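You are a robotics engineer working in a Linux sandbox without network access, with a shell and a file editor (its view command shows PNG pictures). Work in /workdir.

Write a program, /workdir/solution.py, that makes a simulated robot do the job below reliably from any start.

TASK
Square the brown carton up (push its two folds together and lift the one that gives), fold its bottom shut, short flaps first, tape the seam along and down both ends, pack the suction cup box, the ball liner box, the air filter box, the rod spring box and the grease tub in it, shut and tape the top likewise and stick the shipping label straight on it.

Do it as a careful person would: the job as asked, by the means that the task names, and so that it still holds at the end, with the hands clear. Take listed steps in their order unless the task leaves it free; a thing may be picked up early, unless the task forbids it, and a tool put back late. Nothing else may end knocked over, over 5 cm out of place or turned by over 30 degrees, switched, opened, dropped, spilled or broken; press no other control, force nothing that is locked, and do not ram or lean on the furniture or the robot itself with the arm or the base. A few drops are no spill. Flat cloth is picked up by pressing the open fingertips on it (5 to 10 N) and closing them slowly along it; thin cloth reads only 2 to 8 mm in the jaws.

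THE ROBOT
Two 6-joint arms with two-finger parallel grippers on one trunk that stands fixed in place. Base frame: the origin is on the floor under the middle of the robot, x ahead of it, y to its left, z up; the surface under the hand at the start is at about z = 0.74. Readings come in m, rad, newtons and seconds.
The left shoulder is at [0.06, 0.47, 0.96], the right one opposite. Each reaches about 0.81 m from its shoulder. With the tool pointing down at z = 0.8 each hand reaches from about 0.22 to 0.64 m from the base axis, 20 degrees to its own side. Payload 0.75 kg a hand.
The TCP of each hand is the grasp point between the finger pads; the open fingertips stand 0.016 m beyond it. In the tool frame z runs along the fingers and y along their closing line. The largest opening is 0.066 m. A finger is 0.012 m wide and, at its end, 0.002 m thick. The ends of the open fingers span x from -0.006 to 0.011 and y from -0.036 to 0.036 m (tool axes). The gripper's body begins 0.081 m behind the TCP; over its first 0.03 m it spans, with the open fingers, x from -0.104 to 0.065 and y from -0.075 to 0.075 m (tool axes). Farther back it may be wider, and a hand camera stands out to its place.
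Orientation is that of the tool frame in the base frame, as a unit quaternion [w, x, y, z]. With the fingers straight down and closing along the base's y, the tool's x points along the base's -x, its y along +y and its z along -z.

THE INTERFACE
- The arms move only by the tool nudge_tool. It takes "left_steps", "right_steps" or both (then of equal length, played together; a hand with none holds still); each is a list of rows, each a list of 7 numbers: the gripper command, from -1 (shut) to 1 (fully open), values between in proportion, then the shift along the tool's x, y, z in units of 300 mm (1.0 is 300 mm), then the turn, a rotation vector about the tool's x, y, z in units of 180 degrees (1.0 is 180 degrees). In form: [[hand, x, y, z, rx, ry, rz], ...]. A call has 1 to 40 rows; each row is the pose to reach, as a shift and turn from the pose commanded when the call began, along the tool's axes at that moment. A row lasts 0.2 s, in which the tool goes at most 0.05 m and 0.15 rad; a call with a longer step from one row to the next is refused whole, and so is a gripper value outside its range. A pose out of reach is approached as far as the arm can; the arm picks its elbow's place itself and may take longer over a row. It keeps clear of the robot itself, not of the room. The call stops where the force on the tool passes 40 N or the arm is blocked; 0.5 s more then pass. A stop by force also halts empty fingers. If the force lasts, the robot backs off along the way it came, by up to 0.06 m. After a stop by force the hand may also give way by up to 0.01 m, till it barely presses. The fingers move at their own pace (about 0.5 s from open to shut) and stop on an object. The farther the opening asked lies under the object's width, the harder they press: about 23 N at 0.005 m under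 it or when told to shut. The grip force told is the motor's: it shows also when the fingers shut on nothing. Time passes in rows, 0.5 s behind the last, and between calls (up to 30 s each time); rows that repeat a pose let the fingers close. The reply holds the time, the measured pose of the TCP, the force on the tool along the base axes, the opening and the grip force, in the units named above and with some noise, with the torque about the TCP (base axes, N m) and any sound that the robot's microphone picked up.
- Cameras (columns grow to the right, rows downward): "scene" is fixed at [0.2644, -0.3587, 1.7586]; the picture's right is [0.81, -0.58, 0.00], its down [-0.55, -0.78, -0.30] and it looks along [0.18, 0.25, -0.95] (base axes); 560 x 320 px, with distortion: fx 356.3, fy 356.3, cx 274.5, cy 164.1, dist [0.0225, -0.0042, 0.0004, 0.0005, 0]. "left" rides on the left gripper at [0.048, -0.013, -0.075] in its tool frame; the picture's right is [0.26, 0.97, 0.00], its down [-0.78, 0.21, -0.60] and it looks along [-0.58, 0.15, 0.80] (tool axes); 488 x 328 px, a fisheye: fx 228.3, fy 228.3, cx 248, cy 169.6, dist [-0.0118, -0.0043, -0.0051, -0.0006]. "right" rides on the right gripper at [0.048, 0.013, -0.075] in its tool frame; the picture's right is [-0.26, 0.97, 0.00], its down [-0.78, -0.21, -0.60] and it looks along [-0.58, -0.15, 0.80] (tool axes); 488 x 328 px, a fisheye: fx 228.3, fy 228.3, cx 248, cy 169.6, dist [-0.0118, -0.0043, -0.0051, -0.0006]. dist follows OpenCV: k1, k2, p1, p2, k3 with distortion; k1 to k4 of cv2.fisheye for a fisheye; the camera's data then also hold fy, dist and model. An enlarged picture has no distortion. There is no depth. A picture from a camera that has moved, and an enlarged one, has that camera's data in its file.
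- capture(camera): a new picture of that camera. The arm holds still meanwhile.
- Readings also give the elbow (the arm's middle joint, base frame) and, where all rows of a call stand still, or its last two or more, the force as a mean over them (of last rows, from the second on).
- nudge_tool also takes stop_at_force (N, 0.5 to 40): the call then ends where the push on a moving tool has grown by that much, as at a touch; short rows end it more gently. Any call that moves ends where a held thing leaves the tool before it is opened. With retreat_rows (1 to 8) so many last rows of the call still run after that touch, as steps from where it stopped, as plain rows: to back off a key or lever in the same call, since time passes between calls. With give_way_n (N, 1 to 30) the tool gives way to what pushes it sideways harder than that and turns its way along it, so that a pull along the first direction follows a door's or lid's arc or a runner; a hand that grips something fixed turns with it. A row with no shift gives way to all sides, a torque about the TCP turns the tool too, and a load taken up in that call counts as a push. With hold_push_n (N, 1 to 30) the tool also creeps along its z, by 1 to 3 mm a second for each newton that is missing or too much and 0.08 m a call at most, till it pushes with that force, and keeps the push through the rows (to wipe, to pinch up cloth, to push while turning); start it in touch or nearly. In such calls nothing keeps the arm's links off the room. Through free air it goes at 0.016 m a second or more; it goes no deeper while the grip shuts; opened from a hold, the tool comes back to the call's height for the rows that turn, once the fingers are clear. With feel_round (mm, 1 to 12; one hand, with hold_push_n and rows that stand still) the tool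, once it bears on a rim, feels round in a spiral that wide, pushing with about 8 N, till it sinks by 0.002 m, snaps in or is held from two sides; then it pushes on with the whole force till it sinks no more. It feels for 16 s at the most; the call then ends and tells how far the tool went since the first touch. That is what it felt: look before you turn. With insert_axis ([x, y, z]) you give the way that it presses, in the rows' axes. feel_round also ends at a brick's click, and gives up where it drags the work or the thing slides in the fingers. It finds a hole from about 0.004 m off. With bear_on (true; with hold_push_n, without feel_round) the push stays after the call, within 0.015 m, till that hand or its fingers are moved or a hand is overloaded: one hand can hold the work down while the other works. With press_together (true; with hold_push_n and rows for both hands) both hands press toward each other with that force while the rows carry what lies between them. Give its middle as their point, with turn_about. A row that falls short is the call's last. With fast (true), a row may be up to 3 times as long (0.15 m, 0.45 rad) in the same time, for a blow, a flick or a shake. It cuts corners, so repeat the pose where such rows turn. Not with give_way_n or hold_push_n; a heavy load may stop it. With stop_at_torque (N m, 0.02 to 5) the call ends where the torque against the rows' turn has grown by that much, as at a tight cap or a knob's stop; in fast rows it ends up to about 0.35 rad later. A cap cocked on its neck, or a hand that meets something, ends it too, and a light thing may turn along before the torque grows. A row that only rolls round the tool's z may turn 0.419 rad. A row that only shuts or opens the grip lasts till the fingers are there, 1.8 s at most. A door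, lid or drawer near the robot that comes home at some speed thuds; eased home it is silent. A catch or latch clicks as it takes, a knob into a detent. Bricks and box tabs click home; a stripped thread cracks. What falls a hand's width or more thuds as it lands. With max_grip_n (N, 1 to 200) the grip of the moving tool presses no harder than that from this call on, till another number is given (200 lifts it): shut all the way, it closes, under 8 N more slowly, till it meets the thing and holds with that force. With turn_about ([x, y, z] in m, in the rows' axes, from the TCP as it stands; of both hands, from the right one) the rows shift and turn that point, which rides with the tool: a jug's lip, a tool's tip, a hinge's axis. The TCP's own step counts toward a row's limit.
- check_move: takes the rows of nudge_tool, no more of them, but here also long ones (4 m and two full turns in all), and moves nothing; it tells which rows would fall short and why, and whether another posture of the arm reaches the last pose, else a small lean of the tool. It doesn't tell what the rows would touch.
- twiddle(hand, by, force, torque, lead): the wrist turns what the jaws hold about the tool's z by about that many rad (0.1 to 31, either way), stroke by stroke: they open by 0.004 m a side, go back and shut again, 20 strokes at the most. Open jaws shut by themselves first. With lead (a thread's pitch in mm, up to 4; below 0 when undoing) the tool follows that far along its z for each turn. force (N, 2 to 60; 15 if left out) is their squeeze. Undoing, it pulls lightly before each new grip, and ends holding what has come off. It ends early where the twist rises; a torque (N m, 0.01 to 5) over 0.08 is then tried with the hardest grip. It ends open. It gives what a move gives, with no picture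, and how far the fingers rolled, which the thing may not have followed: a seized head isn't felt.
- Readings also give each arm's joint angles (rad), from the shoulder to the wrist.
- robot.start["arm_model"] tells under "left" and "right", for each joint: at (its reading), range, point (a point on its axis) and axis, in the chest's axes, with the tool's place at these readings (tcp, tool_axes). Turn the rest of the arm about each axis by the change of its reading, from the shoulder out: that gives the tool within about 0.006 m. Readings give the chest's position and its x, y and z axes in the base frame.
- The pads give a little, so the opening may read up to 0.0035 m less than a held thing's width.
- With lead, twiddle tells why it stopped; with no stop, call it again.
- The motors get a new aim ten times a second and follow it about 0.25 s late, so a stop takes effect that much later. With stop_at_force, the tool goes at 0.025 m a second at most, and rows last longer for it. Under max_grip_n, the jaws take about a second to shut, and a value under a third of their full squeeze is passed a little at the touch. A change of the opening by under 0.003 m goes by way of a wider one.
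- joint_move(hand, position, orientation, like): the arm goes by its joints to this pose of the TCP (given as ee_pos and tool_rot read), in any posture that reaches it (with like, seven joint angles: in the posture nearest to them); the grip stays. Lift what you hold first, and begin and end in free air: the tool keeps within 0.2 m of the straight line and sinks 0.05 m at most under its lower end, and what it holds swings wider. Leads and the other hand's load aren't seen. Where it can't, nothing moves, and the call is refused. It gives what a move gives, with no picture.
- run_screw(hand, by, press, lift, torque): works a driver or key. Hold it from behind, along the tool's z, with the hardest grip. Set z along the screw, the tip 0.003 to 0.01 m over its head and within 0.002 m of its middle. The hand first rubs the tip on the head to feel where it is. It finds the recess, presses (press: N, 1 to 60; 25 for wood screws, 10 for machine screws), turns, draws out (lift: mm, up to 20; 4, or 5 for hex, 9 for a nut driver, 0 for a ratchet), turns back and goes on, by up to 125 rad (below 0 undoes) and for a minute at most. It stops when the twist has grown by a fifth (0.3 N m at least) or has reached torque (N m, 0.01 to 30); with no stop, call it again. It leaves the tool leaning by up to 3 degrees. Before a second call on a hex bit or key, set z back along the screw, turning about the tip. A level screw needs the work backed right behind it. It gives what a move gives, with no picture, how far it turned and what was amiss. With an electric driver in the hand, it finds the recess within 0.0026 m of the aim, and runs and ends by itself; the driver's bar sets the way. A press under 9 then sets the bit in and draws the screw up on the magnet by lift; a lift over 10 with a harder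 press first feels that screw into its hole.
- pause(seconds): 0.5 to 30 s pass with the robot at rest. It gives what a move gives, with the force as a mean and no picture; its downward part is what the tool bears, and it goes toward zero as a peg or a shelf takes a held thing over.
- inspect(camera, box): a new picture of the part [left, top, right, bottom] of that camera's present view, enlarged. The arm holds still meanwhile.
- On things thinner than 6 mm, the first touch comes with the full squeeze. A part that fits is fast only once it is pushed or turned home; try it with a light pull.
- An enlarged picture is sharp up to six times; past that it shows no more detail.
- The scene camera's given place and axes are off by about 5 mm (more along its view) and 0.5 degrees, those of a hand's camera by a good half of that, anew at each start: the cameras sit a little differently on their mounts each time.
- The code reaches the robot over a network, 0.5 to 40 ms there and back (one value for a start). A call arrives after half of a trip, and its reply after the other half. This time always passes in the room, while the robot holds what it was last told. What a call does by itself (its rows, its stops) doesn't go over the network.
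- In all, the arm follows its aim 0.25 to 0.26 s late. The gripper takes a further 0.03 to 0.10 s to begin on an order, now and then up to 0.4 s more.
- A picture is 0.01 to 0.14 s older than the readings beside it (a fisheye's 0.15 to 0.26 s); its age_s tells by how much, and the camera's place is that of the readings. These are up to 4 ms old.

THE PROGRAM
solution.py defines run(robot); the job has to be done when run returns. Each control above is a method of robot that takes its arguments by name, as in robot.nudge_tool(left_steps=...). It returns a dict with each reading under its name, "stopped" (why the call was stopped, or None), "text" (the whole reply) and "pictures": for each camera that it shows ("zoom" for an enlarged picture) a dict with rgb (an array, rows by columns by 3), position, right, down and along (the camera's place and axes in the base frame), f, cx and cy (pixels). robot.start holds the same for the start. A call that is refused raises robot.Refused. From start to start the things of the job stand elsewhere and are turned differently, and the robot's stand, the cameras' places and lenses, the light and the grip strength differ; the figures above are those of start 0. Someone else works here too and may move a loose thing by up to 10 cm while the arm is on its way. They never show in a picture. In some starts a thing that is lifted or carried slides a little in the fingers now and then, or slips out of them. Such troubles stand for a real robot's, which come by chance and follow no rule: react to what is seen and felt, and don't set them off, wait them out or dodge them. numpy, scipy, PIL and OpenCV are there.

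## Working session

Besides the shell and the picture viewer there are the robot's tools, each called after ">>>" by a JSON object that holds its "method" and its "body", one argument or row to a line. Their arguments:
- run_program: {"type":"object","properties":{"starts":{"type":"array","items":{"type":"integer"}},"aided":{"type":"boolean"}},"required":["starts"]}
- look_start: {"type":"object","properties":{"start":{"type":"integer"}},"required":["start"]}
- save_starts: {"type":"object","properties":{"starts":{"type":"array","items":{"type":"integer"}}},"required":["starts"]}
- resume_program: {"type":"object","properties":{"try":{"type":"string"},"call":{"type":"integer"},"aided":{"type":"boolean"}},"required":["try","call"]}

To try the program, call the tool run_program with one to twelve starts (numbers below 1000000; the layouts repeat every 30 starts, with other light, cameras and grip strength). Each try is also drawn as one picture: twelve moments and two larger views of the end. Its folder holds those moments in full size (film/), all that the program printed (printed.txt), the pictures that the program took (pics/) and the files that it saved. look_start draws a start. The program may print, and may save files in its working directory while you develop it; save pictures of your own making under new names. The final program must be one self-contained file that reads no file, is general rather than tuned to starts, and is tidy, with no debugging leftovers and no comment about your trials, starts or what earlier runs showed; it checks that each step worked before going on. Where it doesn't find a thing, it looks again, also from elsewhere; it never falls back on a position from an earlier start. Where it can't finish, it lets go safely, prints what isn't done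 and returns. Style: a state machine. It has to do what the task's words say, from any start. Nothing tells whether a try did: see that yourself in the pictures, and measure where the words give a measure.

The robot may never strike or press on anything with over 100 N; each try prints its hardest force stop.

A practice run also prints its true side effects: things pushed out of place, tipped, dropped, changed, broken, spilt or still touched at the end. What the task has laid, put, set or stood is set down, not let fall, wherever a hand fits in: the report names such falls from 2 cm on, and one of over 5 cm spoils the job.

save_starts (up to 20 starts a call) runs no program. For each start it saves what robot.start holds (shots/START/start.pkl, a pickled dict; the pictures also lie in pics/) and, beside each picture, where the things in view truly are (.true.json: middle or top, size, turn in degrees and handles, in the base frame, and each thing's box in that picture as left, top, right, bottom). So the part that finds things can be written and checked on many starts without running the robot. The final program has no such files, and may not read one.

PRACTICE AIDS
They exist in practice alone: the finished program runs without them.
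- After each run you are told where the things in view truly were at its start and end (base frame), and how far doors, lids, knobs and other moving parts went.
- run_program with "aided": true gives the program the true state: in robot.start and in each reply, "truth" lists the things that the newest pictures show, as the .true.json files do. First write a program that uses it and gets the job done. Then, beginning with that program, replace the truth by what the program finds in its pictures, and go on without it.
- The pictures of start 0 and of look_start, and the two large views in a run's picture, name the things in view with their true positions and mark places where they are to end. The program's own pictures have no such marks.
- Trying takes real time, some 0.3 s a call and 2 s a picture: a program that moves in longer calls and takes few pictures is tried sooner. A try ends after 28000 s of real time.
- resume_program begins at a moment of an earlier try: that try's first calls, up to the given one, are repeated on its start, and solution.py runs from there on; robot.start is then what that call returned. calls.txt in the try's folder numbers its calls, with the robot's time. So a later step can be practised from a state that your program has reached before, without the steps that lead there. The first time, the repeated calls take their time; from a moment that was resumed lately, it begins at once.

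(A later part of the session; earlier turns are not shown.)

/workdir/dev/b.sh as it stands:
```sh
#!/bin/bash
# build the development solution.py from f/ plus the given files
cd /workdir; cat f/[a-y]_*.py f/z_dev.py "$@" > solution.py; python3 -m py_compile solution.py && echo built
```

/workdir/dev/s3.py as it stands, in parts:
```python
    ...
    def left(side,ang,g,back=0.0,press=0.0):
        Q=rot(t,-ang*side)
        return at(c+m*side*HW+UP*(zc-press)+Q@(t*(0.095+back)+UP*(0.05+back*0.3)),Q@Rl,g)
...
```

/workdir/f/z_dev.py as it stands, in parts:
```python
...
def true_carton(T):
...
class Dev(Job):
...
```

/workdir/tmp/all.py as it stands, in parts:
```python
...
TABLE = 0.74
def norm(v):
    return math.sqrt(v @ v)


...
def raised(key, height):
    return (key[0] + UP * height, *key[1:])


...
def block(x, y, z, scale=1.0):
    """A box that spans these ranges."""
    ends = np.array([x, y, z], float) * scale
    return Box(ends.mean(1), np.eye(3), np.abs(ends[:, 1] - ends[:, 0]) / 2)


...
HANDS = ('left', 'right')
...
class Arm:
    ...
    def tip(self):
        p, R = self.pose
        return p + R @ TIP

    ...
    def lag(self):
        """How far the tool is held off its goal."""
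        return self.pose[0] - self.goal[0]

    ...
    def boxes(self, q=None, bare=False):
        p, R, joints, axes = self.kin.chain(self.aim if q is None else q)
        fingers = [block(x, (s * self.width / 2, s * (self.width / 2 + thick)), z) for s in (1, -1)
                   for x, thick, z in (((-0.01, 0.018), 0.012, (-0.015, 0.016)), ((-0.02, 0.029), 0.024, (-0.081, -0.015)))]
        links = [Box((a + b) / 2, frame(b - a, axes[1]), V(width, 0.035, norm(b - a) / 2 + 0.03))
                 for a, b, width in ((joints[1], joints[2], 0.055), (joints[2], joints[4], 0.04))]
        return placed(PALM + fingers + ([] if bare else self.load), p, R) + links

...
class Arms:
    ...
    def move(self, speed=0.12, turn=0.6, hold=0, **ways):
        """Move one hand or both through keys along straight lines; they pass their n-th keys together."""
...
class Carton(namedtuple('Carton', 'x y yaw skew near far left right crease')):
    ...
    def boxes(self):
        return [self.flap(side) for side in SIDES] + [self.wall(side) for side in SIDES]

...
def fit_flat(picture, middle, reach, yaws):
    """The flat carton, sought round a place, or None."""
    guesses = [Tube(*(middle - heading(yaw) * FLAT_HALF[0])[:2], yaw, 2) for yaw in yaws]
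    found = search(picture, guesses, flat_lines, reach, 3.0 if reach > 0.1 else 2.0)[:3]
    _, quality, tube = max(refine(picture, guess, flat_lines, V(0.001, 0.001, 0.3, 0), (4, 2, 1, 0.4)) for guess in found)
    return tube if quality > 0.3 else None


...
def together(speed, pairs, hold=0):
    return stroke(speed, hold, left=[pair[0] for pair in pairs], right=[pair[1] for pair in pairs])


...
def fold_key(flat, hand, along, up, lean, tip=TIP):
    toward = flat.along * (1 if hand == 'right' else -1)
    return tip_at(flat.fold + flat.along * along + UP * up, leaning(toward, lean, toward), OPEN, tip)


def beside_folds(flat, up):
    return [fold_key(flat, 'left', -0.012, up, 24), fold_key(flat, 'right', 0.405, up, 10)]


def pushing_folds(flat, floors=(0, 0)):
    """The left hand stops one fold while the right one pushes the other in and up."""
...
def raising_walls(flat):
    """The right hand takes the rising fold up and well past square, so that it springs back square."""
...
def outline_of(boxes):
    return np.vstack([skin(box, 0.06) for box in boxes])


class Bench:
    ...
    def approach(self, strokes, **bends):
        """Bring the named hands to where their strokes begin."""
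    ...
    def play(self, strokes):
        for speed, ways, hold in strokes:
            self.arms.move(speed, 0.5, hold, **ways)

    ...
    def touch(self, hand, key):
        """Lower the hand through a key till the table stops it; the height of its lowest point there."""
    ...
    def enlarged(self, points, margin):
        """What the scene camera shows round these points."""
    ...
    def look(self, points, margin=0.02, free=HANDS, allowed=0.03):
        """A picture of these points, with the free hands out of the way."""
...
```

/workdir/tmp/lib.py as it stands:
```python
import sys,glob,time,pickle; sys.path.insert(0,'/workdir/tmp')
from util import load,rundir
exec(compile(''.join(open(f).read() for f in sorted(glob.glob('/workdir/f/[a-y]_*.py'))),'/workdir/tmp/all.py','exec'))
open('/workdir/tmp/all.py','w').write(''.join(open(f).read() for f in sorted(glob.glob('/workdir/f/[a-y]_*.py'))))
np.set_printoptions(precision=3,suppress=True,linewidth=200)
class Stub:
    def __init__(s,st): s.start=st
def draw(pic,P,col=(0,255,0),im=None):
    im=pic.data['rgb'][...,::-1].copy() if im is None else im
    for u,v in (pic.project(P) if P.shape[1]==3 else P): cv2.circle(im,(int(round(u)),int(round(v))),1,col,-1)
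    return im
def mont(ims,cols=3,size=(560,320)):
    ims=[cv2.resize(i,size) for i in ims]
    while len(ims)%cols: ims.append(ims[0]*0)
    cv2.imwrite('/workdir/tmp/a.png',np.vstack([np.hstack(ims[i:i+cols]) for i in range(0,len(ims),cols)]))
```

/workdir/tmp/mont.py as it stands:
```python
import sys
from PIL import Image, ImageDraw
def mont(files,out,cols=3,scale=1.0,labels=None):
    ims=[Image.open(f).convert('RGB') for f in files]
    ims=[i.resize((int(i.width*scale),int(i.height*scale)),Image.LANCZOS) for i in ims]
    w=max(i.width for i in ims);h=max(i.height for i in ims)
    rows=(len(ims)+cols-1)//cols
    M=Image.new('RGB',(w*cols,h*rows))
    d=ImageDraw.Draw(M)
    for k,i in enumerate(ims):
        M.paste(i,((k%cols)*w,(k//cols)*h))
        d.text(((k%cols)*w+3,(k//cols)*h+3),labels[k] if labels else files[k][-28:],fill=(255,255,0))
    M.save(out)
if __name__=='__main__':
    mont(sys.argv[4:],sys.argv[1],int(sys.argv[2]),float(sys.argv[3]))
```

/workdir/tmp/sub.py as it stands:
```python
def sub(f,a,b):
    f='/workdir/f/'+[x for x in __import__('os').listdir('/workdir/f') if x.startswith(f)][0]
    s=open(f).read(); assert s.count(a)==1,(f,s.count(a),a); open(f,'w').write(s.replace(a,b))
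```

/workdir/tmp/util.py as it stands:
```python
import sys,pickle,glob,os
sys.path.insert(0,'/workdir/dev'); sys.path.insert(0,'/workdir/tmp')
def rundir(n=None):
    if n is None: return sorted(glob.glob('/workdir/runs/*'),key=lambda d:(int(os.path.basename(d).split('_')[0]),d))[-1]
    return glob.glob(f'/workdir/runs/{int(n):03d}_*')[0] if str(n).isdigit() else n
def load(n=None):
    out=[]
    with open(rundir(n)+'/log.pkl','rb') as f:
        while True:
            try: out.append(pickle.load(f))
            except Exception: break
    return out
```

```bash
cd /workdir; sed -n '/^== 137 square_up/,/^== 173/p' runs/063_start9/out.txt | cut -c1-170 | tail -n +10; echo; sed -n '/^== 91 square_up/,/^== 114/p' runs/063_start29/out.txt | cut -c1-170;  grep -B3 "== 91" runs/063_start29/out.txt | head -3; head -8 runs/063_start11/out.txt
```

```text
  147 m R (352 -398 741) lag(-0 0 3) F[-1 -2 14] w66
  148 m R (353 -398 740) lag(-0 -0 8) F[-9 -5 36] w66
  149 m R (353 -399 750) lag(-0 -1 0) F[ 3  0 -4] w66
  150 m L (352 17 746) lag(-1 -2 2) F[0 0 2] w66 | R (353 -399 741) lag(-0 -1 -1) F[ 1 -1  3] w66
  151 m L (356 -5 747) lag(2 1 3) F[-3  6  3] w66
  152 m R (356 -352 762) lag(3 -18 -0) F[ -2 -13   1] w66
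  153 m R (352 -334 809) lag(-1 -1 -1) F[ 1  0 -3] w66
  154 m L (353 -118 768) lag(-1 -1 3) F[-3  3  4] w66 | R (353 -314 883) lag(0 -1 -0) F[-3 -4  0] w66
  155 m L (354 23 842) lag(-0 0 -3) F[ 4 -5 -3] w66 | R (353 -276 864) lag(0 -2 1) F[-4 -5  0] w66
  156 m R (353 -246 835) lag(0 -2 1) F[-3 -5  1] w66
  157 m R (352 -347 891) lag(-1 0 1) F[4 3 0] w66
  158 m R (352 -368 941) lag(-1 -0 0) F[ 0  1 -3] w66
== 158 stand_up t=197 cpu=15
  159 s R (330 -460 1064) lag(-1 0 1) F[ 0  1 -2] w66
  160 SEE opened carton (364 -159) yaw -91.1 angle 59 ERR~ -0.1 true lw2 lb0 lt0 fb0 ft0 bw178 bb0 bt0 q 0.28 cpu 1.6
  162 s L (365 -165 893) lag(-1 -0 3) F[-3  7  2] w66
  162 s R (330 -460 1066) lag(-0 0 2) F[ 1  0 -1] w66
stand_up: joint_move was refused: it found no way there; nothing moved
  163 m L (365 -166 893) lag(-0 -1 3) F[-1  4  2] w66
  164 m L (352 -129 961) lag(-0 1 -3) F[ 0  0 -3] w66
  166 s L (332 360 1035) lag(1 -0 1) F[ 4 -2  2] w66
== 166 stand_up t=211 cpu=17
  167 SEE opened carton (365 -158) yaw -91.1 angle 58 ERR~ -0.1 true bw178 bb0 bt0 q 0.29 cpu 1.4
  169 s L (363 -165 892) lag(-3 -1 2) F[-3  7  2] w66
  169 s R (330 -460 1067) lag(-0 -0 3) F[1 0 0] w66
stand_up: joint_move was refused: it found no way there; nothing moved
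  170 m L (363 -166 892) lag(-3 -1 3) F[-1  4  1] w66
  171 m L (354 -129 960) lag(2 1 -3) F[ 1 -2 -4] w66
  173 s L (332 359 1035) lag(1 -1 1) F[ 4 -2  2] w66
== 173 stand_up t=222 cpu=20

== 91 square_up t=103 cpu=11
  92 s L (422 47 841) lag(-1 0 1) F[-3  4  1] w0
  94 s R (594 -334 842) lag(0 -0 2) F[-10  -2   0] w0
  95 m L (422 46 773) lag(-0 -1 3) F[0 0 2] w66 | R (595 -334 772) lag(1 -0 2) F[2 0 2] w66
  96 m L (421 46 760) lag(-2 -0 2) F[1 0 2] w66
  97 m L (421 46 741) lag(-2 -1 3) F[-3  4  6] w66
  98 m L (422 45 741) lag(-0 -2 9) F[-9 11 14] w66
  99 m L (422 46 748) lag(-1 -1 -2) F[ 4 -4 -4] w66
  100 m R (595 -334 759) lag(1 -0 1) F[0 0 2] w66
  101 m R (595 -334 741) lag(1 -0 3) F[-3 -1  5] w66
  102 m R (595 -334 741) lag(1 -0 9) F[-6 -2 10] w66
  103 m R (594 -334 747) lag(0 -0 -3) F[10  0 -3] w66
  104 m L (422 46 748) lag(-1 -0 3) F[-2  4  2] w66 | R (595 -334 745) lag(1 -0 2) F[-5  0  1] w66
  105 m L (435 26 748) lag(2 1 3) F[-5  7  4] w66
  106 m R (588 -332 763) lag(20 -57 -0) F[ 14 -12  -2] w66
  107 m R (585 -325 811) lag(18 -50 0) F[  4 -12  -2] w66
square_up: the fold did not give
  108 m L (434 28 748) lag(2 3 2) F[-6  9 10] w66
  109 m L (425 40 839) lag(-1 0 -3) F[ 0  1 -2] w66
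  110 s L (331 359 1035) lag(1 -1 1) F[ 4 -2  2] w66
  111 m R (568 -271 814) lag(0 4 3) F[ 1  0 -1] w66
  112 m R (569 -281 907) lag(-1 -1 -4) F[ 1  0 -3] w66
  114 s R (331 -460 1066) lag(0 0 2) F[4 2 3] w66
== 114 make_room t=141 cpu=11
  89 s R (201 -470 1066) lag(0 -0 2) F[1 2 3] w0
  90 SEE tape gun (514 -442 772) yaw 8.6 ERR (-3 8) -0.4 tilt 0 q 0.00 cpu 0.2
  91 SEE flat carton (427 36) yaw -65.7 angle 2 ERR (-2 1) 0.3 true  q 0.64 cpu 0.3
== 0 survey t=0 cpu=1
  1 s R (65 -252 1037) lag(0 0 -0) F[ 0  3 -2] w66
survey: stopped (right hand): the arm was blocked (upper arm on something outside); the commanded pose is now the measured one
  2 s L (331 360 1036) lag(1 -0 2) F[ 4 -2  2] w66
  3 s R (330 -460 1062) lag(0 0 -2) F[-4  1 -5] w66
== 3 survey t=6 cpu=1
  5 s R (163 -275 1042) lag(0 1 -0) F[-1  1 -2] w66
survey: stopped (right hand): the arm was blocked; the commanded pose is now the measured one
```

```bash
cd /workdir; cat dev/s1.py | head -80; python3 tmp/mont.py tmp/a.png 3 1.0 runs/063_start17/pics/000_scene.png $(ls runs/063_start17/pics/*zoom*.png | head -4) runs/063_start11/film/03*.png
```

```text
L,W,H,FL=0.23,0.16,0.10,0.08
def cosd(x): return math.cos(math.radians(x))
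def sind(x): return math.sin(math.radians(x))
def forked(lean_dir,deg,flip=1):
    """tool down, leaning toward lean_dir, fingers closing in the plane of the lean"""
    z=-(UP*cosd(deg)+unit(lean_dir)*sind(deg))
    return frame(z,flip*np.asarray(lean_dir))
def tipdist(b):
    (pl,Rl),(pr,Rr)=b.arm['left'].pose,b.arm['right'].pose
    return np.linalg.norm(pl+Rl@TIP-pr-Rr@TIP)
def open_up(b,O,a):
    RL=tilted(-a,24,-a); RR=tilted(a,10,a)
    b.move(left=[at(O-a*0.012+UP*0.12,RL,0.066),at(O-a*0.012+UP*0.015,RL)],right=[at(O+a*0.405+UP*0.12,RR,0.066),at(O+a*0.405+UP*0.015,RR)])
    b.move(left=at(O-a*0.012+UP*0.005,RL),right=at(O+a*0.405+UP*0.002,RR),speed=0.02); say(b,'down')
    b.move(left=at(O+a*0.012+UP*0.005,RL),speed=0.02)
    b.move(right=[at(O+a*(0.39-d)+UP*z,RR) for d,z in ((0.0,0.002),(0.015,0.018),(0.05,0.022))],speed=0.02,hold=2); say(b,f'push'); print(tipdist(b))
    look(b,pat='wall')
    b.move(right=at(O+a*(0.39-0.05)+UP*0.07,RR),speed=0.03,hold=1); say(b,'lift'); print(tipdist(b)); look(b,pat='wall')
    C=V(-0.005,0,0)
    def corner(th,s,ov,press=0):
        return at(O+a*(s-ov+L+W*cosd(th))+UP*(0.004+W*sind(th)-press),tilted(a,np.interp(th,[30,60,100],[10,0,-32]),a),tip=C)
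    for ths in ((40,50,60,70),(80,90,100,105)):
        Lw=[]; Rw=[]
        for th in ths:
            s=0.012+0.10*(cosd(25)-cosd(th)); h=np.interp(th,[20,60],[0.008,0.025])
            RL=tilted(-a,np.interp(th,[25,70,105],[24,33,58]),-a)
            Lw.append(at(O+a*(s+(h-0.007)*cosd(th)/sind(th))+UP*h,RL))
            Rw.append(corner(th,s,np.interp(th,[40,60,100],[0.03,0.018,0.012]),np.interp(th,[80,105],[0,0.006])))
        b.move(left=Lw,right=Rw,speed=0.04,hold=1); say(b,f'th{th}'); look(b,pat='wall')
    pl,Rl=Lw[-1]
    b.move(left=[(pl-a*0.03+UP*0.015,Rl),(pl-a*0.07+UP*0.04,Rl),(pl-a*0.14+UP*0.08,Rl)],right=[corner(th,s,0.008,0.007) for th in (112,118,122)],speed=0.06); say(b,'away'); look(b,pat='wall')
    for th in (130,138):
        b.move(right=corner(th,s,0.004,0.007),speed=0.03,hold=1); say(b,f'over{th}','right'); look(b,pat='wall')
    b.move(right=[corner(th,s,0,-0.002) for th in (130,120,110,100,90,80)],speed=0.04)
    p,R=b.arm['right'].goal; b.move(right=(p+UP*0.05+a*0.02,R)); r=look(b,pat='carton')
```

View /workdir/tmp/a.png

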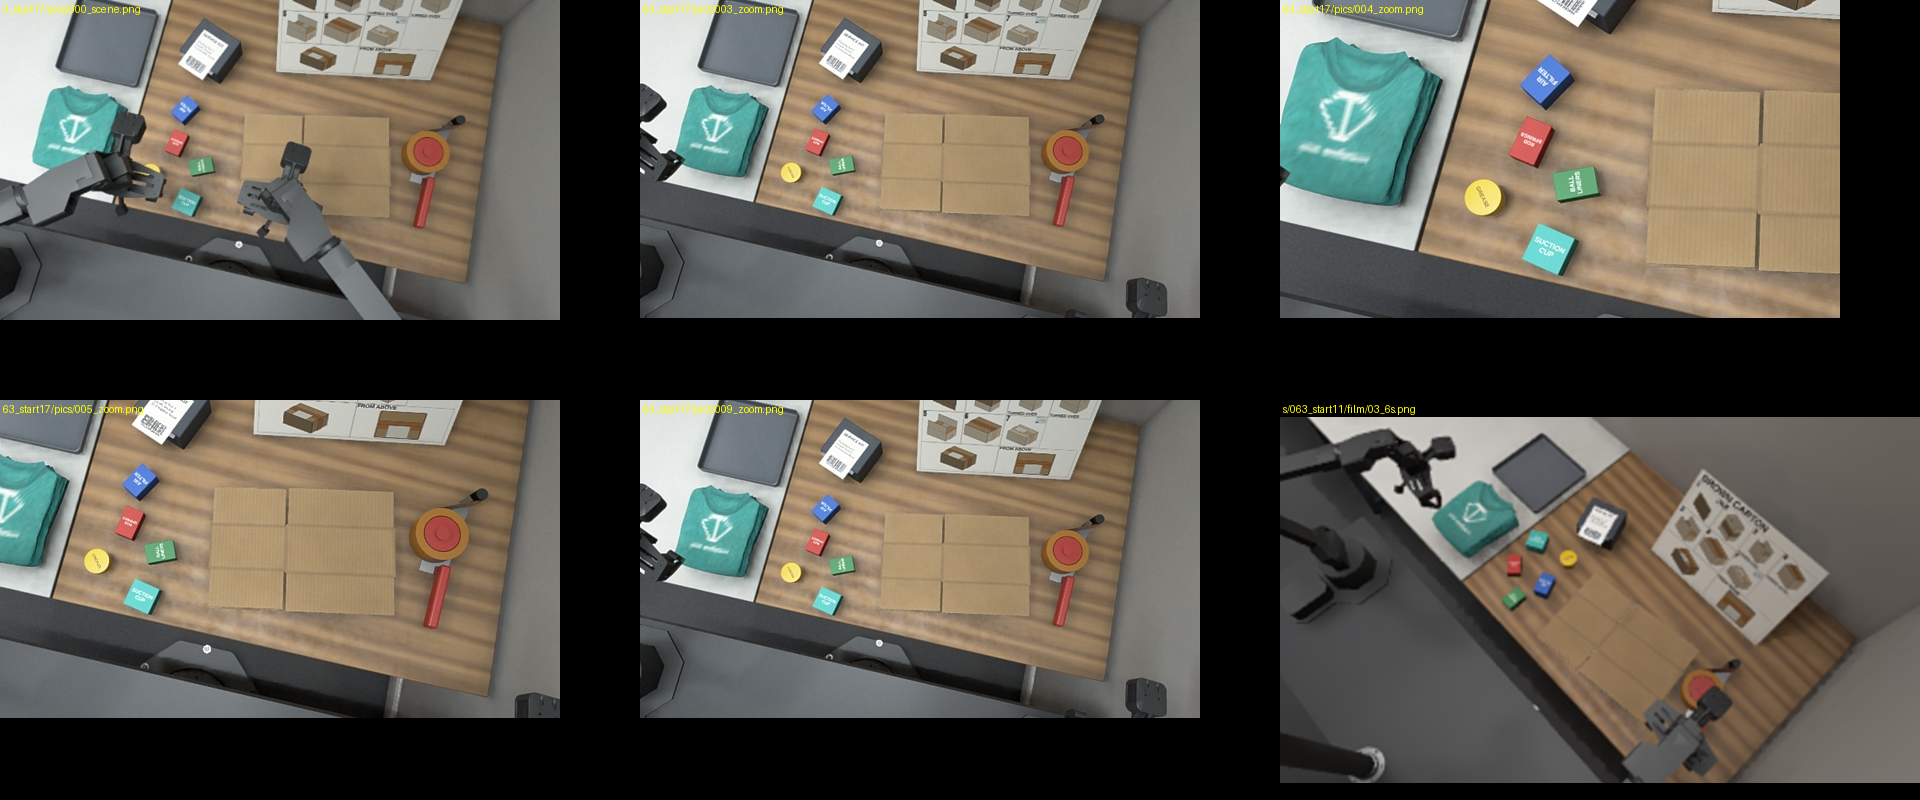

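```bash
cd /workdir; for d in runs/0[0-3]*; do if grep -q "^push\|push " $d/out.txt $d/printed.txt 2>/dev/null; then echo "# $d"; cat $d/out.txt $d/printed.txt 2>/dev/null | grep -B2 -A6 "push" | cut -c1-200 | head -14; fi; done | tail -50
```

```text
    c back bottom flap 0; c back top flap 0; c back wall 171; c front bottom flap 0; c front top flap 0; c left bottom flap 0; c left top flap 0; c left wall 9
CHECKPOINT 5
#6 th25 l p [0.429 0.016 0.761] err [19.4 16.9  4. ] [ 0.5 -0.7  1.2] F [-5. 15. 11.] w 0.066 
#6 th25 r p [ 0.408 -0.377  0.81 ] err [ -1.7 -13.1  -3.2] [-0.7  0.7 -1.2] F [ 3. -6. -3.] w 0.066 
    c back bottom flap 0; c back top flap 0; c back wall 163; c front bottom flap 0; c front top flap 0; c left bottom flap 0; c left top flap 0; c left wall 17
#8 th40 l p [0.433 0.004 0.761] err [22.6 21.3  1.5] [ 1.  -0.4  1.5] F [-6. 16. 11.] w 0.0658 
# runs/019_start9
#3 in l p [0.415 0.018 0.761] err [ 5.1  6.8 -0.2] [0.4 0.1 0.2] F [-6. 11.  4.] w 0.0658 
#3 in r p [ 0.404 -0.384  0.757] err [-5.9  0.1 -1.5] [-0.1  0.8  0. ] F [-3. -0.  5.] w 0.0655 
#4 push l p [0.426 0.028 0.761] err [16.3 16.9 -0.5] [ 1.2 -0.4  0.5] F [-3. 14. 10.] w 0.066 
#4 push r p [ 0.414 -0.372  0.776] err [  3.8 -38.7  -5.2] [-2.   0.5 -1.6] F [ -6. -23.   3.] w 0.066 
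    c back wall 171; c left wall 9
#6 th25 l p [0.432 0.021 0.761] err [22.2 23.5 -1.9] [ 1.3 -0.6  1.6] F [-3. 16.  9.] w 0.0658 
#6 th25 r p [ 0.411 -0.373  0.803] err [  0.5 -20.5  -3.8] [-1.1  0.5 -1.3] F [ -0. -10.  -2.] w 0.066 
    c back wall 161; c left wall 19
#8 th40 l p [0.435 0.007 0.761] err [25.2 28.6 -7.2] [ 1.8 -0.3  2.1] F [-5. 17.  3.] w 0.0658 
#8 th40 r p [ 0.411 -0.37   0.841] err [  1.2 -17.   -1.4] [-0.8  0.1 -1.3] F [-0. -8. -1.] w 0.066 
# runs/026_start9
#2 down l p [0.408 0.037 0.761] err [-2.2  2.  -0.2] [0.2 0.2 0.1] F [-4.  3.  3.] w 0.0659 
#2 down r p [ 0.411 -0.358  0.769] err [-3.4  1.5  0.4] [0.2 0.3 0.1] F [-2.  2.  5.] w 0.0655 
#4 push l p [0.425 0.026 0.761] err [15.1 15.3 -0.4] [ 1.1 -0.4  0.4] F [-4. 14. 10.] w 0.066 
#4 push r p [ 0.423 -0.339  0.786] err [  9.4 -35.   -5.1] [-1.5 -0.1 -3.1] F [ -0. -18.  -4.] w 0.0661 
    c back wall 178; c left wall 2
#6 th40 l p [0.44  0.015 0.761] err [ 30.1  38.9 -11.1] [ 2.9 -0.3  1.8] F [-8. 26.  9.] w 0.0655 
#6 th40 r p [ 0.423 -0.339  0.856] err [  9.3 -31.   -2.5] [-1.8 -0.7 -2.8] F [  0. -17.   0.] w 0.0661 
    c back wall 178; c left wall 2
#8 th70 l p [ 0.44  -0.028  0.761] err [ 29.9  36.  -18.4] [ 2.9 -0.7  1.7] F [-0. 16. -0.] w 0.0659 
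#8 th70 r p [ 0.424 -0.321  0.902] err [  9.5 -26.7   3.5] [-1.5 -1.2 -2. ] F [ -2. -15.   6.] w 0.066 
# runs/027_start9
#2 down l p [0.408 0.037 0.761] err [-2.2  2.4 -0. ] [0.3 0.4 0.1] F [-6.  5.  6.] w 0.0658 
#2 down r p [ 0.404 -0.384  0.757] err [-6.2  0.3 -1.5] [-0.2  0.9  0. ] F [-4.  0.  3.] w 0.0658 
#4 push l p [0.431 0.033 0.761] err [21.1 22.5 -0.4] [ 1.4 -0.4  0.9] F [-3. 18. 12.] w 0.066 
#4 push r p [ 0.416 -0.366  0.773] err [  6.1 -47.5  -5.5] [-2.2  0.4 -1.8] F [ -7. -27.   4.] w 0.066 
0.39954987712108153
    c back wall 172; c left wall 8
#6 lift l p [0.432 0.034 0.761] err [21.8 23.1 -0.7] [ 1.4 -0.4  0.9] F [-2. 16. 11.] w 0.0659 
#6 lift r p [ 0.416 -0.351  0.824] err [  5.8 -32.   -2.5] [-1.9 -0.1 -1.6] F [ -1. -17.   1.] w 0.066 
0.3895006243503364
    c back wall 153; c left wall 27
# runs/028_start9
#2 down l p [0.408 0.037 0.761] err [-2.2  2.4 -0. ] [0.3 0.4 0.1] F [-6.  5.  6.] w 0.0658 
#2 down r p [ 0.404 -0.384  0.757] err [-6.2  0.3 -1.5] [-0.2  0.9  0. ] F [-4.  0.  3.] w 0.0658 
#4 push l p [0.431 0.034 0.761] err [21.5 23.  -0.5] [ 1.6 -0.4  0.9] F [-2. 17. 12.] w 0.0659 
#4 push r p [ 0.416 -0.366  0.774] err [  6.3 -46.9  -4.9] [-2.2  0.3 -2. ] F [ -6. -27.   4.] w 0.066 
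0.3995504024298425
    c back wall 172; c left wall 8
#6 lift l p [0.432 0.034 0.761] err [22.  23.4 -0.4] [ 1.6 -0.4  0.9] F [-2. 15.  9.] w 0.0659 
#6 lift r p [ 0.415 -0.35   0.824] err [  5.5 -31.6  -2.3] [-1.7  0.2 -1.5] F [ -2. -18.   1.] w 0.066 
0.389438989894738
    c back wall 153; c left wall 27
```

```bash
cd /workdir; for s in 0 15 19 29; do echo "# $s"; grep -A17 "square_up t" runs/063_start$s/out.txt | grep -A4 "| R.*w66" | grep -A4 -E "74[0-9]\) lag.*\| R" | grep -v "^--" | cut -c1-130 | head -10; done
```

```text
# 0
  126 m L (352 -48 749) lag(-1 -1 3) F[-1  2  0] w66 | R (368 -464 742) lag(-3 -0 -1) F[-1 -1  2] w66
  127 m L (357 -69 749) lag(3 1 3) F[-6  9  3] w66
  128 m R (378 -449 764) lag(-0 0 0) F[ 0 -1 -1] w66
square_up: stopped in row 21 (right hand): the arm was blocked (hand on something outside); the commanded pose is now the measured
  129 m L (369 -55 749) lag(15 15 3) F[-1  2  0] w66
  152 m L (363 -35 748) lag(-1 -0 2) F[-1  2  1] w66 | R (382 -453 741) lag(-1 -2 -1) F[-2  0  5] w66
  153 m L (367 -57 749) lag(3 1 3) F[-5  8  3] w66
  154 m R (392 -437 763) lag(0 0 0) F[-1  0  0] w66
square_up: stopped in row 21 (right hand): the arm was blocked (hand on something outside); the commanded pose is now the measured
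  155 m L (378 -44 749) lag(14 14 2) F[-2  2  0] w66
# 15
  146 m L (373 -22 748) lag(-1 0 1) F[-2  2  1] w66 | R (338 -440 741) lag(-3 -2 -2) F[-3 -2  6] w66
  147 m L (376 -46 750) lag(3 1 3) F[-5  8  3] w66
  148 m R (350 -411 761) lag(3 -37 -1) F[ -6 -31   2] w66
  149 m R (349 -403 808) lag(3 -29 -2) F[ -2 -24   0] w66
square_up: the fold did not give
# 19
  231 m L (384 61 749) lag(2 -0 3) F[0 1 2] w66 | R (326 -353 740) lag(-2 -1 -1) F[0 0 2] w66
  232 m L (381 40 748) lag(3 2 2) F[-4  7  3] w66
  233 m R (336 -326 753) lag(-0 -38 -8) F[ -8 -31   3] w66
  234 m R (339 -319 803) lag(2 -31 -6) F[ -2 -22  -1] w66
square_up: the fold did not give
# 29
  104 m L (422 46 748) lag(-1 -0 3) F[-2  4  2] w66 | R (595 -334 745) lag(1 -0 2) F[-5  0  1] w66
  105 m L (435 26 748) lag(2 1 3) F[-5  7  4] w66
  106 m R (588 -332 763) lag(20 -57 -0) F[ 14 -12  -2] w66
  107 m R (585 -325 811) lag(18 -50 0) F[  4 -12  -2] w66
square_up: the fold did not give
  157 m L (418 57 747) lag(1 -1 2) F[ 1 -1  2] w66 | R (602 -317 744) lag(1 0 2) F[1 0 2] w66
  158 m L (430 37 748) lag(2 1 3) F[-5  6  3] w66
  159 m R (594 -316 762) lag(21 -57 -1) F[ 16 -10  -3] w66
  160 m R (591 -308 810) lag(18 -49 -0) F[  4 -11  -2] w66
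square_up: the fold did not give
```

```bash
cd /workdir; cat > tmp/p1.py <<'E'
from sub import sub
sub('f_','''        free = arm.lag[2]
        for depth in np.arange(0.002, 0.03, 0.006):
            self.arms.move(0.03, hold=1, **{hand: raised(key, -depth)})
            if arm.lag[2] - free > 0.006:
''','''        free, weight = arm.lag[2], arm.force[2]
        for depth in np.arange(0.001, 0.03, 0.004):
            self.arms.move(0.03, hold=1, **{hand: raised(key, -depth)})
            if arm.lag[2] - free > 0.006 or arm.force[2] - weight > 11:
''')
sub('f_','WORK_AREA = block((0.27, 0.68), (-0.56, 0.26), (TABLE, TABLE + 0.02))','WORK_AREA = block((0.27, 0.74), (-0.56, 0.26), (TABLE, TABLE + 0.06))')
E
cd tmp; python3 p1.py; cd ..; python3 - <<'E'
import sys; sys.path.insert(0,'tmp')
from lib import *
for s in (11,21):
    L=load(f'/workdir/runs/063_start{s}')
    for n,k,r in L[1:6]:
        print(s,n,np.round(k.get('position',0),2),np.round(k.get('like',0),2),r.get('stopped'),np.round(r['right_joint angles'],2),r['right_elbow'])
E
cat > dev/x1.py <<'E'
def square_up(s):
    flat = s.tube; A = s.arms
    def angle():
        s.enlarged(outline_of(flat.boxes()), 0.03); return true_carton(A.robot.truth)[2]
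    start = [together(0.12, [beside_folds(flat, 0.1), beside_folds(flat, 0.03)])]
    s.approach(start + pushing_folds(flat) + raising_walls(flat), left=0, right=0); s.play(start)
    z0 = {}
    for hand, key in zip(HANDS, beside_folds(flat, 0)):
        s.touch(hand, key); z0[hand] = A[hand].tip[2]; A.move(0.03, **{hand: raised(key, 0.01)})
    for zl, lean, zr in ((0.0, 10, 0.002), (0.003, 10, 0.002), (0.0055, 10, 0.002), (0.008, 10, 0.002), (0.003, 17, 0.002), (0.003, 26, 0.009), (0, 26, 0.009), (0.003, 0, 0.002)):
        A.move(0.05, left=fold_key(flat, 'left', -0.022, 0.012, 24), right=fold_key(flat, 'right', 0.409, 0.012, lean))
        up = z0['left'] - TABLE + zl - 0.002; ur = z0['right'] - TABLE + zr - 0.001
        A.move(0.02, 0.5, 1, left=fold_key(flat, 'left', -0.008, up, 24), right=fold_key(flat, 'right', 0.407, ur, lean))
        up += z0['left'] + zl - A.left.tip[2] - (0.001 if zl == 0 else 0)
        A.move(0.02, 0.5, 1, left=fold_key(flat, 'left', 0.008, up, 24))
        for push, lift in ((0.37, 0), (0.35, 0), (0.34, 0.02)):
            A.move(0.02, 0.5, 2, right=fold_key(flat, 'right', push, ur + lift, lean))
            print('  X', zl, lean, zr, push, 'zL %.1f zR %.1f' % ((A.left.tip[2] - z0['left']) * 1000, (A.right.tip[2] - z0['right']) * 1000), 'd %.1f' % (norm(A.left.tip - A.right.tip) * 1000),
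                  'F %.0f %.0f' % (-A.left.force @ flat.along, A.right.force @ flat.along), angle())
        A.move(0.02, 0.5, 1, right=[fold_key(flat, 'right', 0.34, ur + 0.004, lean), fold_key(flat, 'right', 0.415, ur + 0.004, lean)], left=fold_key(flat, 'left', 0.0, up, 24))
        A.move(0.05, left=fold_key(flat, 'left', -0.02, 0.03, 24), right=fold_key(flat, 'right', 0.415, 0.03, lean))
        flat = fit_flat(s.look(outline_of(flat.boxes()), free=[]), flat.middle, 0.03, flat.yaw + np.arange(-8, 9, 2)) or flat
    return 'done'
Dev.square_up = square_up
Dev.touch_table = lambda s: 'make_room'
E
dev/b.sh dev/x1.py
```

```text
11 joint_move [ 0.06 -0.27  1.05] [ 1.57 -0.65  0.    2.18  0.    1.44  0.  ] stopped (right hand): the arm was blocked (upper arm on something outside); the commanded pose is now the measured one [ 1.53 -0.56  0.    2.12  0.02  1.45  0.1 ] [0.0553, -0.5798, 1.245]
11 joint_move [0.33 0.36 1.06] [ 0.39 -0.34  0.    1.96  0.    1.34  0.  ] None [ 1.52 -0.56  0.    2.11  0.02  1.45  0.09] [0.055, -0.579, 1.2462]
11 joint_move [ 0.33 -0.46  1.08] [ 0.04 -0.41  0.    1.92  0.    1.45 -0.  ] None [ 0.04 -0.4   0.    1.92 -0.    1.45 -0.  ] [-0.0029, -0.4719, 1.2589]
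11 joint_move [ 0.22 -0.3   1.07] [ 0.8  -0.53  0.    2.05  0.    1.45 -0.  ] None [ 0.8  -0.53  0.    2.05 -0.    1.45  0.  ] [-0.0099, -0.542, 1.2491]
11 joint_move [ 0.06 -0.27  1.05] [ 1.57 -0.65  0.    2.18  0.    1.44 -0.  ] stopped (right hand): the arm was blocked; the commanded pose is now the measured one [ 1.09 -0.57  0.    2.11 -0.    1.44  0.  ] [0.0082, -0.57, 1.244]
21 joint_move [0.33 0.36 1.06] [ 0.39 -0.34  0.    1.96 -0.    1.34  0.  ] None [0.78 0.43 0.   1.26 0.   1.47 0.78] [0.186, -0.344, 1.2081]
21 joint_move [ 0.06 -0.27  1.05] [ 1.57 -0.65  0.    2.18  0.    1.44 -0.  ] stopped (right hand): the arm was blocked (upper arm on something outside); the commanded pose is now the measured one [ 1.52 -0.57  0.    2.13  0.02  1.44  0.06] [0.054, -0.582, 1.2449]
21 joint_move [ 0.33 -0.46  1.08] [ 0.04 -0.41  0.    1.92  0.    1.45 -0.  ] None [ 0.04 -0.4   0.    1.92 -0.    1.46 -0.  ] [-0.001, -0.473, 1.2601]
21 joint_move [ 0.22 -0.3   1.07] [ 0.8  -0.53  0.    2.05  0.    1.45 -0.  ] None [ 0.8  -0.53  0.    2.05  0.    1.44 -0.01] [-0.01, -0.5421, 1.2491]
21 joint_move [ 0.06 -0.27  1.05] [ 1.57 -0.65  0.    2.18  0.    1.44 -0.  ] stopped (right hand): the arm was blocked; the commanded pose is now the measured one [ 1.1  -0.58  0.    2.11  0.    1.44 -0.  ] [0.0089, -0.5708, 1.2438]
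built
```

>>> {"method": "run_program", "body": {
  "starts": [9,19,29],
  "aided": true
}}

```text
start 9: the program ran to its end; ended at 332 s after 276 calls; force stops 1, the hardest at 40 N; side effects: none; picture: runs/064_start9/film.png
truly, at the start (base frame, m): suction cup box middle [0.324, 0.103, 0.76], turned -176.0 degrees; brown carton inside top [0.365, -0.095, 0.823], turned -90.0 degrees; ball liner box middle [0.295, 0.19, 0.755], turned -90.0 degrees; air filter box middle [0.44, 0.096, 0.76], turned 127.0 degrees; rod spring box middle [0.471, 0.218, 0.754], turned 67.0 degrees; grease tub middle [0.386, 0.185, 0.759], turned -86.0 degrees; shipping label middle [0.59, 0.14, 0.815], turned -90.0 degrees; brown carton front bottom flap middle [0.319, -0.095, 0.742], turned to 0.0 degrees (shut 90.0, open 0.0); brown carton left bottom flap middle [0.323, -0.06, 0.748], turned to 0.0 degrees (shut 90.0, open 0.0); brown carton back bottom flap middle [0.319, -0.255, 0.751], turned to 0.0 degrees (shut 90.0, open 0.0); brown carton left wall middle [0.41, -0.06, 0.748], turned to 2.0 degrees (shut 90.0, open 0.0); brown carton back wall middle [0.41, -0.255, 0.751], turned to 178.0 degrees (shut 90.0, open 0.0); brown carton left top flap middle [0.497, -0.06, 0.748], turned to 0.0 degrees (shut 90.0, open 0.0); brown carton front top flap middle [0.501, -0.095, 0.742], turned to 0.0 degrees (shut 90.0, open 0.0); brown carton back top flap middle [0.501, -0.255, 0.751], turned to 0.0 degrees (shut 90.0, open 0.0); folded teal t-shirt middle [0.386, 0.41, 0.791], turned -90.0 degrees
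truly, at the end (base frame, m): suction cup box middle [0.324, 0.103, 0.76], turned -176.0 degrees; brown carton inside top [0.326, -0.106, 0.823], turned -93.0 degrees; ball liner box middle [0.295, 0.19, 0.755], turned -90.0 degrees; air filter box middle [0.44, 0.096, 0.76], turned 127.0 degrees; rod spring box middle [0.471, 0.218, 0.754], turned 67.0 degrees; grease tub middle [0.386, 0.185, 0.759], turned -86.0 degrees; shipping label middle [0.59, 0.14, 0.815], turned -90.0 degrees; folded teal t-shirt middle [0.386, 0.41, 0.791], turned -90.0 degrees; folded teal t-shirt middle [0.387, 0.405, 0.771], turned -89.0 degrees; folded teal t-shirt middle [0.385, 0.412, 0.75], turned -91.0 degrees; red tape gun middle [0.434, -0.486, 0.769], turned 10.0 degrees; brown carton right bottom flap middle [0.274, -0.299, 0.745], turned to 0.0 degrees (shut 90.0, open 0.0); brown carton back wall middle [0.363, -0.268, 0.751], turned to 178.0 degrees (shut 90.0, open 0.0); brown carton back bottom flap middle [0.272, -0.264, 0.751], turned to 0.1 degrees (shut 90.0, open 0.0); brown carton back top flap middle [0.454, -0.272, 0.751], turned to 0.0 degrees (shut 90.0, open 0.0); grey cloth tray middle [0.645, 0.42, 0.752], turned -90.0 degrees
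truly, parts that move: brown carton front bottom flap turns from 90 (shut) to 0 (open) degrees: 0 at the start, 0 to 0.1 on the way, 0.1 at the end; brown carton left bottom flap turns from 90 (shut) to 0 (open) degrees: 0 at the start, 0 to 0 on the way, 0 at the end; brown carton back bottom flap turns from 90 (shut) to 0 (open) degrees: 0 at the start, 0 to 0.1 on the way, 0.1 at the end; brown carton left wall turns from 90 (shut) to 0 (open) degrees: 2 at the start, 2 to 5.4 on the way, 2 at the end; brown carton back wall turns from 90 (shut) to 0 (open) degrees: 178 at the start, 174.6 to 178 on the way, 178 at the end; brown carton left top flap turns from 90 (shut) to 0 (open) degrees: 0 at the start, 0 to 0 on the way, 0 at the end; brown carton front top flap turns from 90 (shut) to 0 (open) degrees: 0 at the start, 0 to 0.1 on the way, 0.1 at the end; brown carton back top flap turns from 90 (shut) to 0 (open) degrees: 0 at the start, 0 to 0 on the way, 0 at the end

start 19: the program ran to its end; ended at 236 s after 195 calls; force stops 4, the hardest at 41 N; side effects: none; picture: runs/064_start19/film.png
truly, at the start (base frame, m): suction cup box middle [0.318, 0.249, 0.76], turned -1.0 degrees; brown carton inside top [0.365, -0.095, 0.823], turned -90.0 degrees; ball liner box middle [0.5, 0.234, 0.755], turned -23.0 degrees; air filter box middle [0.351, 0.154, 0.76], turned 169.0 degrees; rod spring box middle [0.48, 0.072, 0.754], turned -13.0 degrees; grease tub middle [0.478, 0.145, 0.759], turned -90.0 degrees; shipping label middle [0.59, 0.14, 0.815], turned -90.0 degrees; brown carton left wall middle [0.41, -0.06, 0.748], turned to 2.0 degrees (shut 90.0, open 0.0); brown carton front bottom flap middle [0.319, -0.095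, 0.742], turned to 0.0 degrees (shut 90.0, open 0.0); brown carton back wall middle [0.41, -0.255, 0.751], turned to 178.0 degrees (shut 90.0, open 0.0); brown carton left bottom flap middle [0.323, -0.06, 0.748], turned to 0.0 degrees (shut 90.0, open 0.0); brown carton back bottom flap middle [0.319, -0.255, 0.751], turned to 0.0 degrees (shut 90.0, open 0.0); brown carton front top flap middle [0.501, -0.095, 0.742], turned to 0.0 degrees (shut 90.0, open 0.0); brown carton left top flap middle [0.497, -0.06, 0.748], turned to 0.0 degrees (shut 90.0, open 0.0); brown carton back top flap middle [0.501, -0.255, 0.751], turned to 0.0 degrees (shut 90.0, open 0.0); folded teal t-shirt middle [0.386, 0.41, 0.791], turned -90.0 degrees
truly, at the end (base frame, m): suction cup box middle [0.318, 0.249, 0.76], turned -1.0 degrees; brown carton inside top [0.333, -0.1, 0.823], turned -94.0 degrees; ball liner box middle [0.5, 0.234, 0.755], turned -23.0 degrees; air filter box middle [0.351, 0.154, 0.76], turned 169.0 degrees; rod spring box middle [0.48, 0.072, 0.754], turned -13.0 degrees; grease tub middle [0.478, 0.145, 0.759], turned -90.0 degrees; shipping label middle [0.59, 0.14, 0.815], turned -90.0 degrees; folded teal t-shirt middle [0.386, 0.41, 0.791], turned -90.0 degrees; folded teal t-shirt middle [0.387, 0.405, 0.771], turned -89.0 degrees; folded teal t-shirt middle [0.385, 0.412, 0.75], turned -91.0 degrees; red tape gun middle [0.434, -0.486, 0.769], turned 10.0 degrees; brown carton right bottom flap middle [0.276, -0.291, 0.745], turned to 0.0 degrees (shut 90.0, open 0.0); brown carton back wall middle [0.366, -0.263, 0.751], turned to 178.0 degrees (shut 90.0, open 0.0); brown carton back bottom flap middle [0.275, -0.256, 0.751], turned to 0.0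 degrees (shut 90.0, open 0.0); brown carton back top flap middle [0.457, -0.27, 0.751], turned to 0.0 degrees (shut 90.0, open 0.0); grey cloth tray middle [0.645, 0.42, 0.752], turned -90.0 degrees
truly, parts that move: brown carton left wall turns from 90 (shut) to 0 (open) degrees: 2 at the start, 2 to 2 on the way, 2 at the end; brown carton front bottom flap turns from 90 (shut) to 0 (open) degrees: 0 at the start, 0 to 0.1 on the way, 0.1 at the end; brown carton back wall turns from 90 (shut) to 0 (open) degrees: 178 at the start, 178 to 178 on the way, 178 at the end; brown carton left bottom flap turns from 90 (shut) to 0 (open) degrees: 0 at the start, 0 to 0 on the way, 0 at the end; brown carton back bottom flap turns from 90 (shut) to 0 (open) degrees: 0 at the start, 0 to 0 on the way, 0 at the end; brown carton front top flap turns from 90 (shut) to 0 (open) degrees: 0 at the start, 0 to 0.1 on the way, 0.1 at the end; brown carton left top flap turns from 90 (shut) to 0 (open) degrees: 0 at the start, 0 to 0 on the way, 0 at the end; brown carton back top flap turns from 90 (shut) to 0 (open) degrees: 0 at the start, 0 to 0 on the way, 0 at the end

start 29: the program ran to its end; ended at 229 s after 173 calls; force stops 0; side effects: none; picture: runs/064_start29/film.png
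truly, at the start (base frame, m): brown carton middle [0.483, -0.093, 0.742], turned -91.0 degrees; suction cup box middle [0.331, 0.086, 0.76], turned -44.0 degrees; brown carton inside top [0.439, -0.092, 0.823], turned -91.0 degrees; ball liner box middle [0.325, 0.202, 0.755], turned -66.0 degrees; air filter box middle [0.504, 0.139, 0.76], turned -52.0 degrees; rod spring box middle [0.557, 0.232, 0.754], turned -171.0 degrees; grease tub middle [0.403, 0.184, 0.759], turned 91.0 degrees; shipping label middle [0.673, 0.114, 0.815], turned -65.0 degrees; brown carton left bottom flap middle [0.397, -0.056, 0.748], turned to 0.0 degrees (shut 90.0, open 0.0); brown carton front bottom flap middle [0.392, -0.091, 0.742], turned to 0.0 degrees (shut 90.0, open 0.0); folded teal t-shirt middle [0.436, 0.41, 0.791], turned -90.0 degrees; folded teal t-shirt middle [0.437, 0.405, 0.771], turned -89.0 degrees; brown carton left wall middle [0.484, -0.058, 0.748], turned to 2.0 degrees (shut 90.0, open 0.0); brown carton back bottom flap middle [0.388, -0.251, 0.751], turned to 0.0 degrees (shut 90.0, open 0.0); folded teal t-shirt middle [0.435, 0.412, 0.75], turned -91.0 degrees; brown carton back wall middle [0.479, -0.253, 0.751], turned to 178.0 degrees (shut 90.0, open 0.0)
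truly, at the end (base frame, m): brown carton middle [0.466, -0.041, 0.742], turned -65.0 degrees; suction cup box middle [0.31, 0.102, 0.76], turned -29.0 degrees; brown carton inside top [0.425, -0.059, 0.823], turned -65.0 degrees; ball liner box middle [0.325, 0.202, 0.755], turned -66.0 degrees; air filter box middle [0.503, 0.148, 0.76], turned -61.0 degrees; rod spring box middle [0.557, 0.232, 0.754], turned -171.0 degrees; grease tub middle [0.403, 0.184, 0.759], turned 91.0 degrees; shipping label middle [0.673, 0.114, 0.815], turned -65.0 degrees; brown carton left wall middle [0.451, -0.009, 0.748], turned to 2.0 degrees (shut 90.0, open 0.0); brown carton right wall middle [0.547, -0.218, 0.745], turned to 2.0 degrees (shut 90.0, open 0.0); brown carton left bottom flap middle [0.372, -0.046, 0.748], turned to 0.0 degrees (shut 90.0, open 0.0); brown carton left top flap middle [0.53, 0.028, 0.748], turned to 0.0 degrees (shut 90.0, open 0.0); brown carton back wall middle [0.533, -0.186, 0.751], turned to 178.0 degrees (shut 90.0, open 0.0); brown carton front bottom flap middle [0.383, -0.079, 0.742], turned to 0.1 degrees (shut 90.0, open 0.0); red tape gun middle [0.484, -0.463, 0.769], turned 9.0 degrees; brown carton back top flap middle [0.616, -0.148, 0.751], turned to -0.3 degrees (shut 90.0, open 0.0)
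truly, parts that move: brown carton left bottom flap turns from 90 (shut) to 0 (open) degrees: 0 at the start, 0 to 0 on the way, 0 at the end; brown carton front bottom flap turns from 90 (shut) to 0 (open) degrees: 0 at the start, 0 to 0.1 on the way, 0.1 at the end; brown carton left wall turns from 90 (shut) to 0 (open) degrees: 2 at the start, 2 to 2 on the way, 2 at the end; brown carton back bottom flap turns from 90 (shut) to 0 (open) degrees: 0 at the start, 0 to 0.1 on the way, 0.1 at the end; brown carton back wall turns from 90 (shut) to 0 (open) degrees: 178 at the start, 178 to 178 on the way, 178 at the end; brown carton left top flap turns from 90 (shut) to 0 (open) degrees: 0 at the start, 0 to 0 on the way, 0 at the end; brown carton front top flap turns from 90 (shut) to 0 (open) degrees: 0 at the start, 0 to 0.2 on the way, 0.2 at the end; brown carton back top flap turns from 90 (shut) to 0 (open) degrees: 0 at the start, -0.5 to 0 on the way, -0.3 at the end
```

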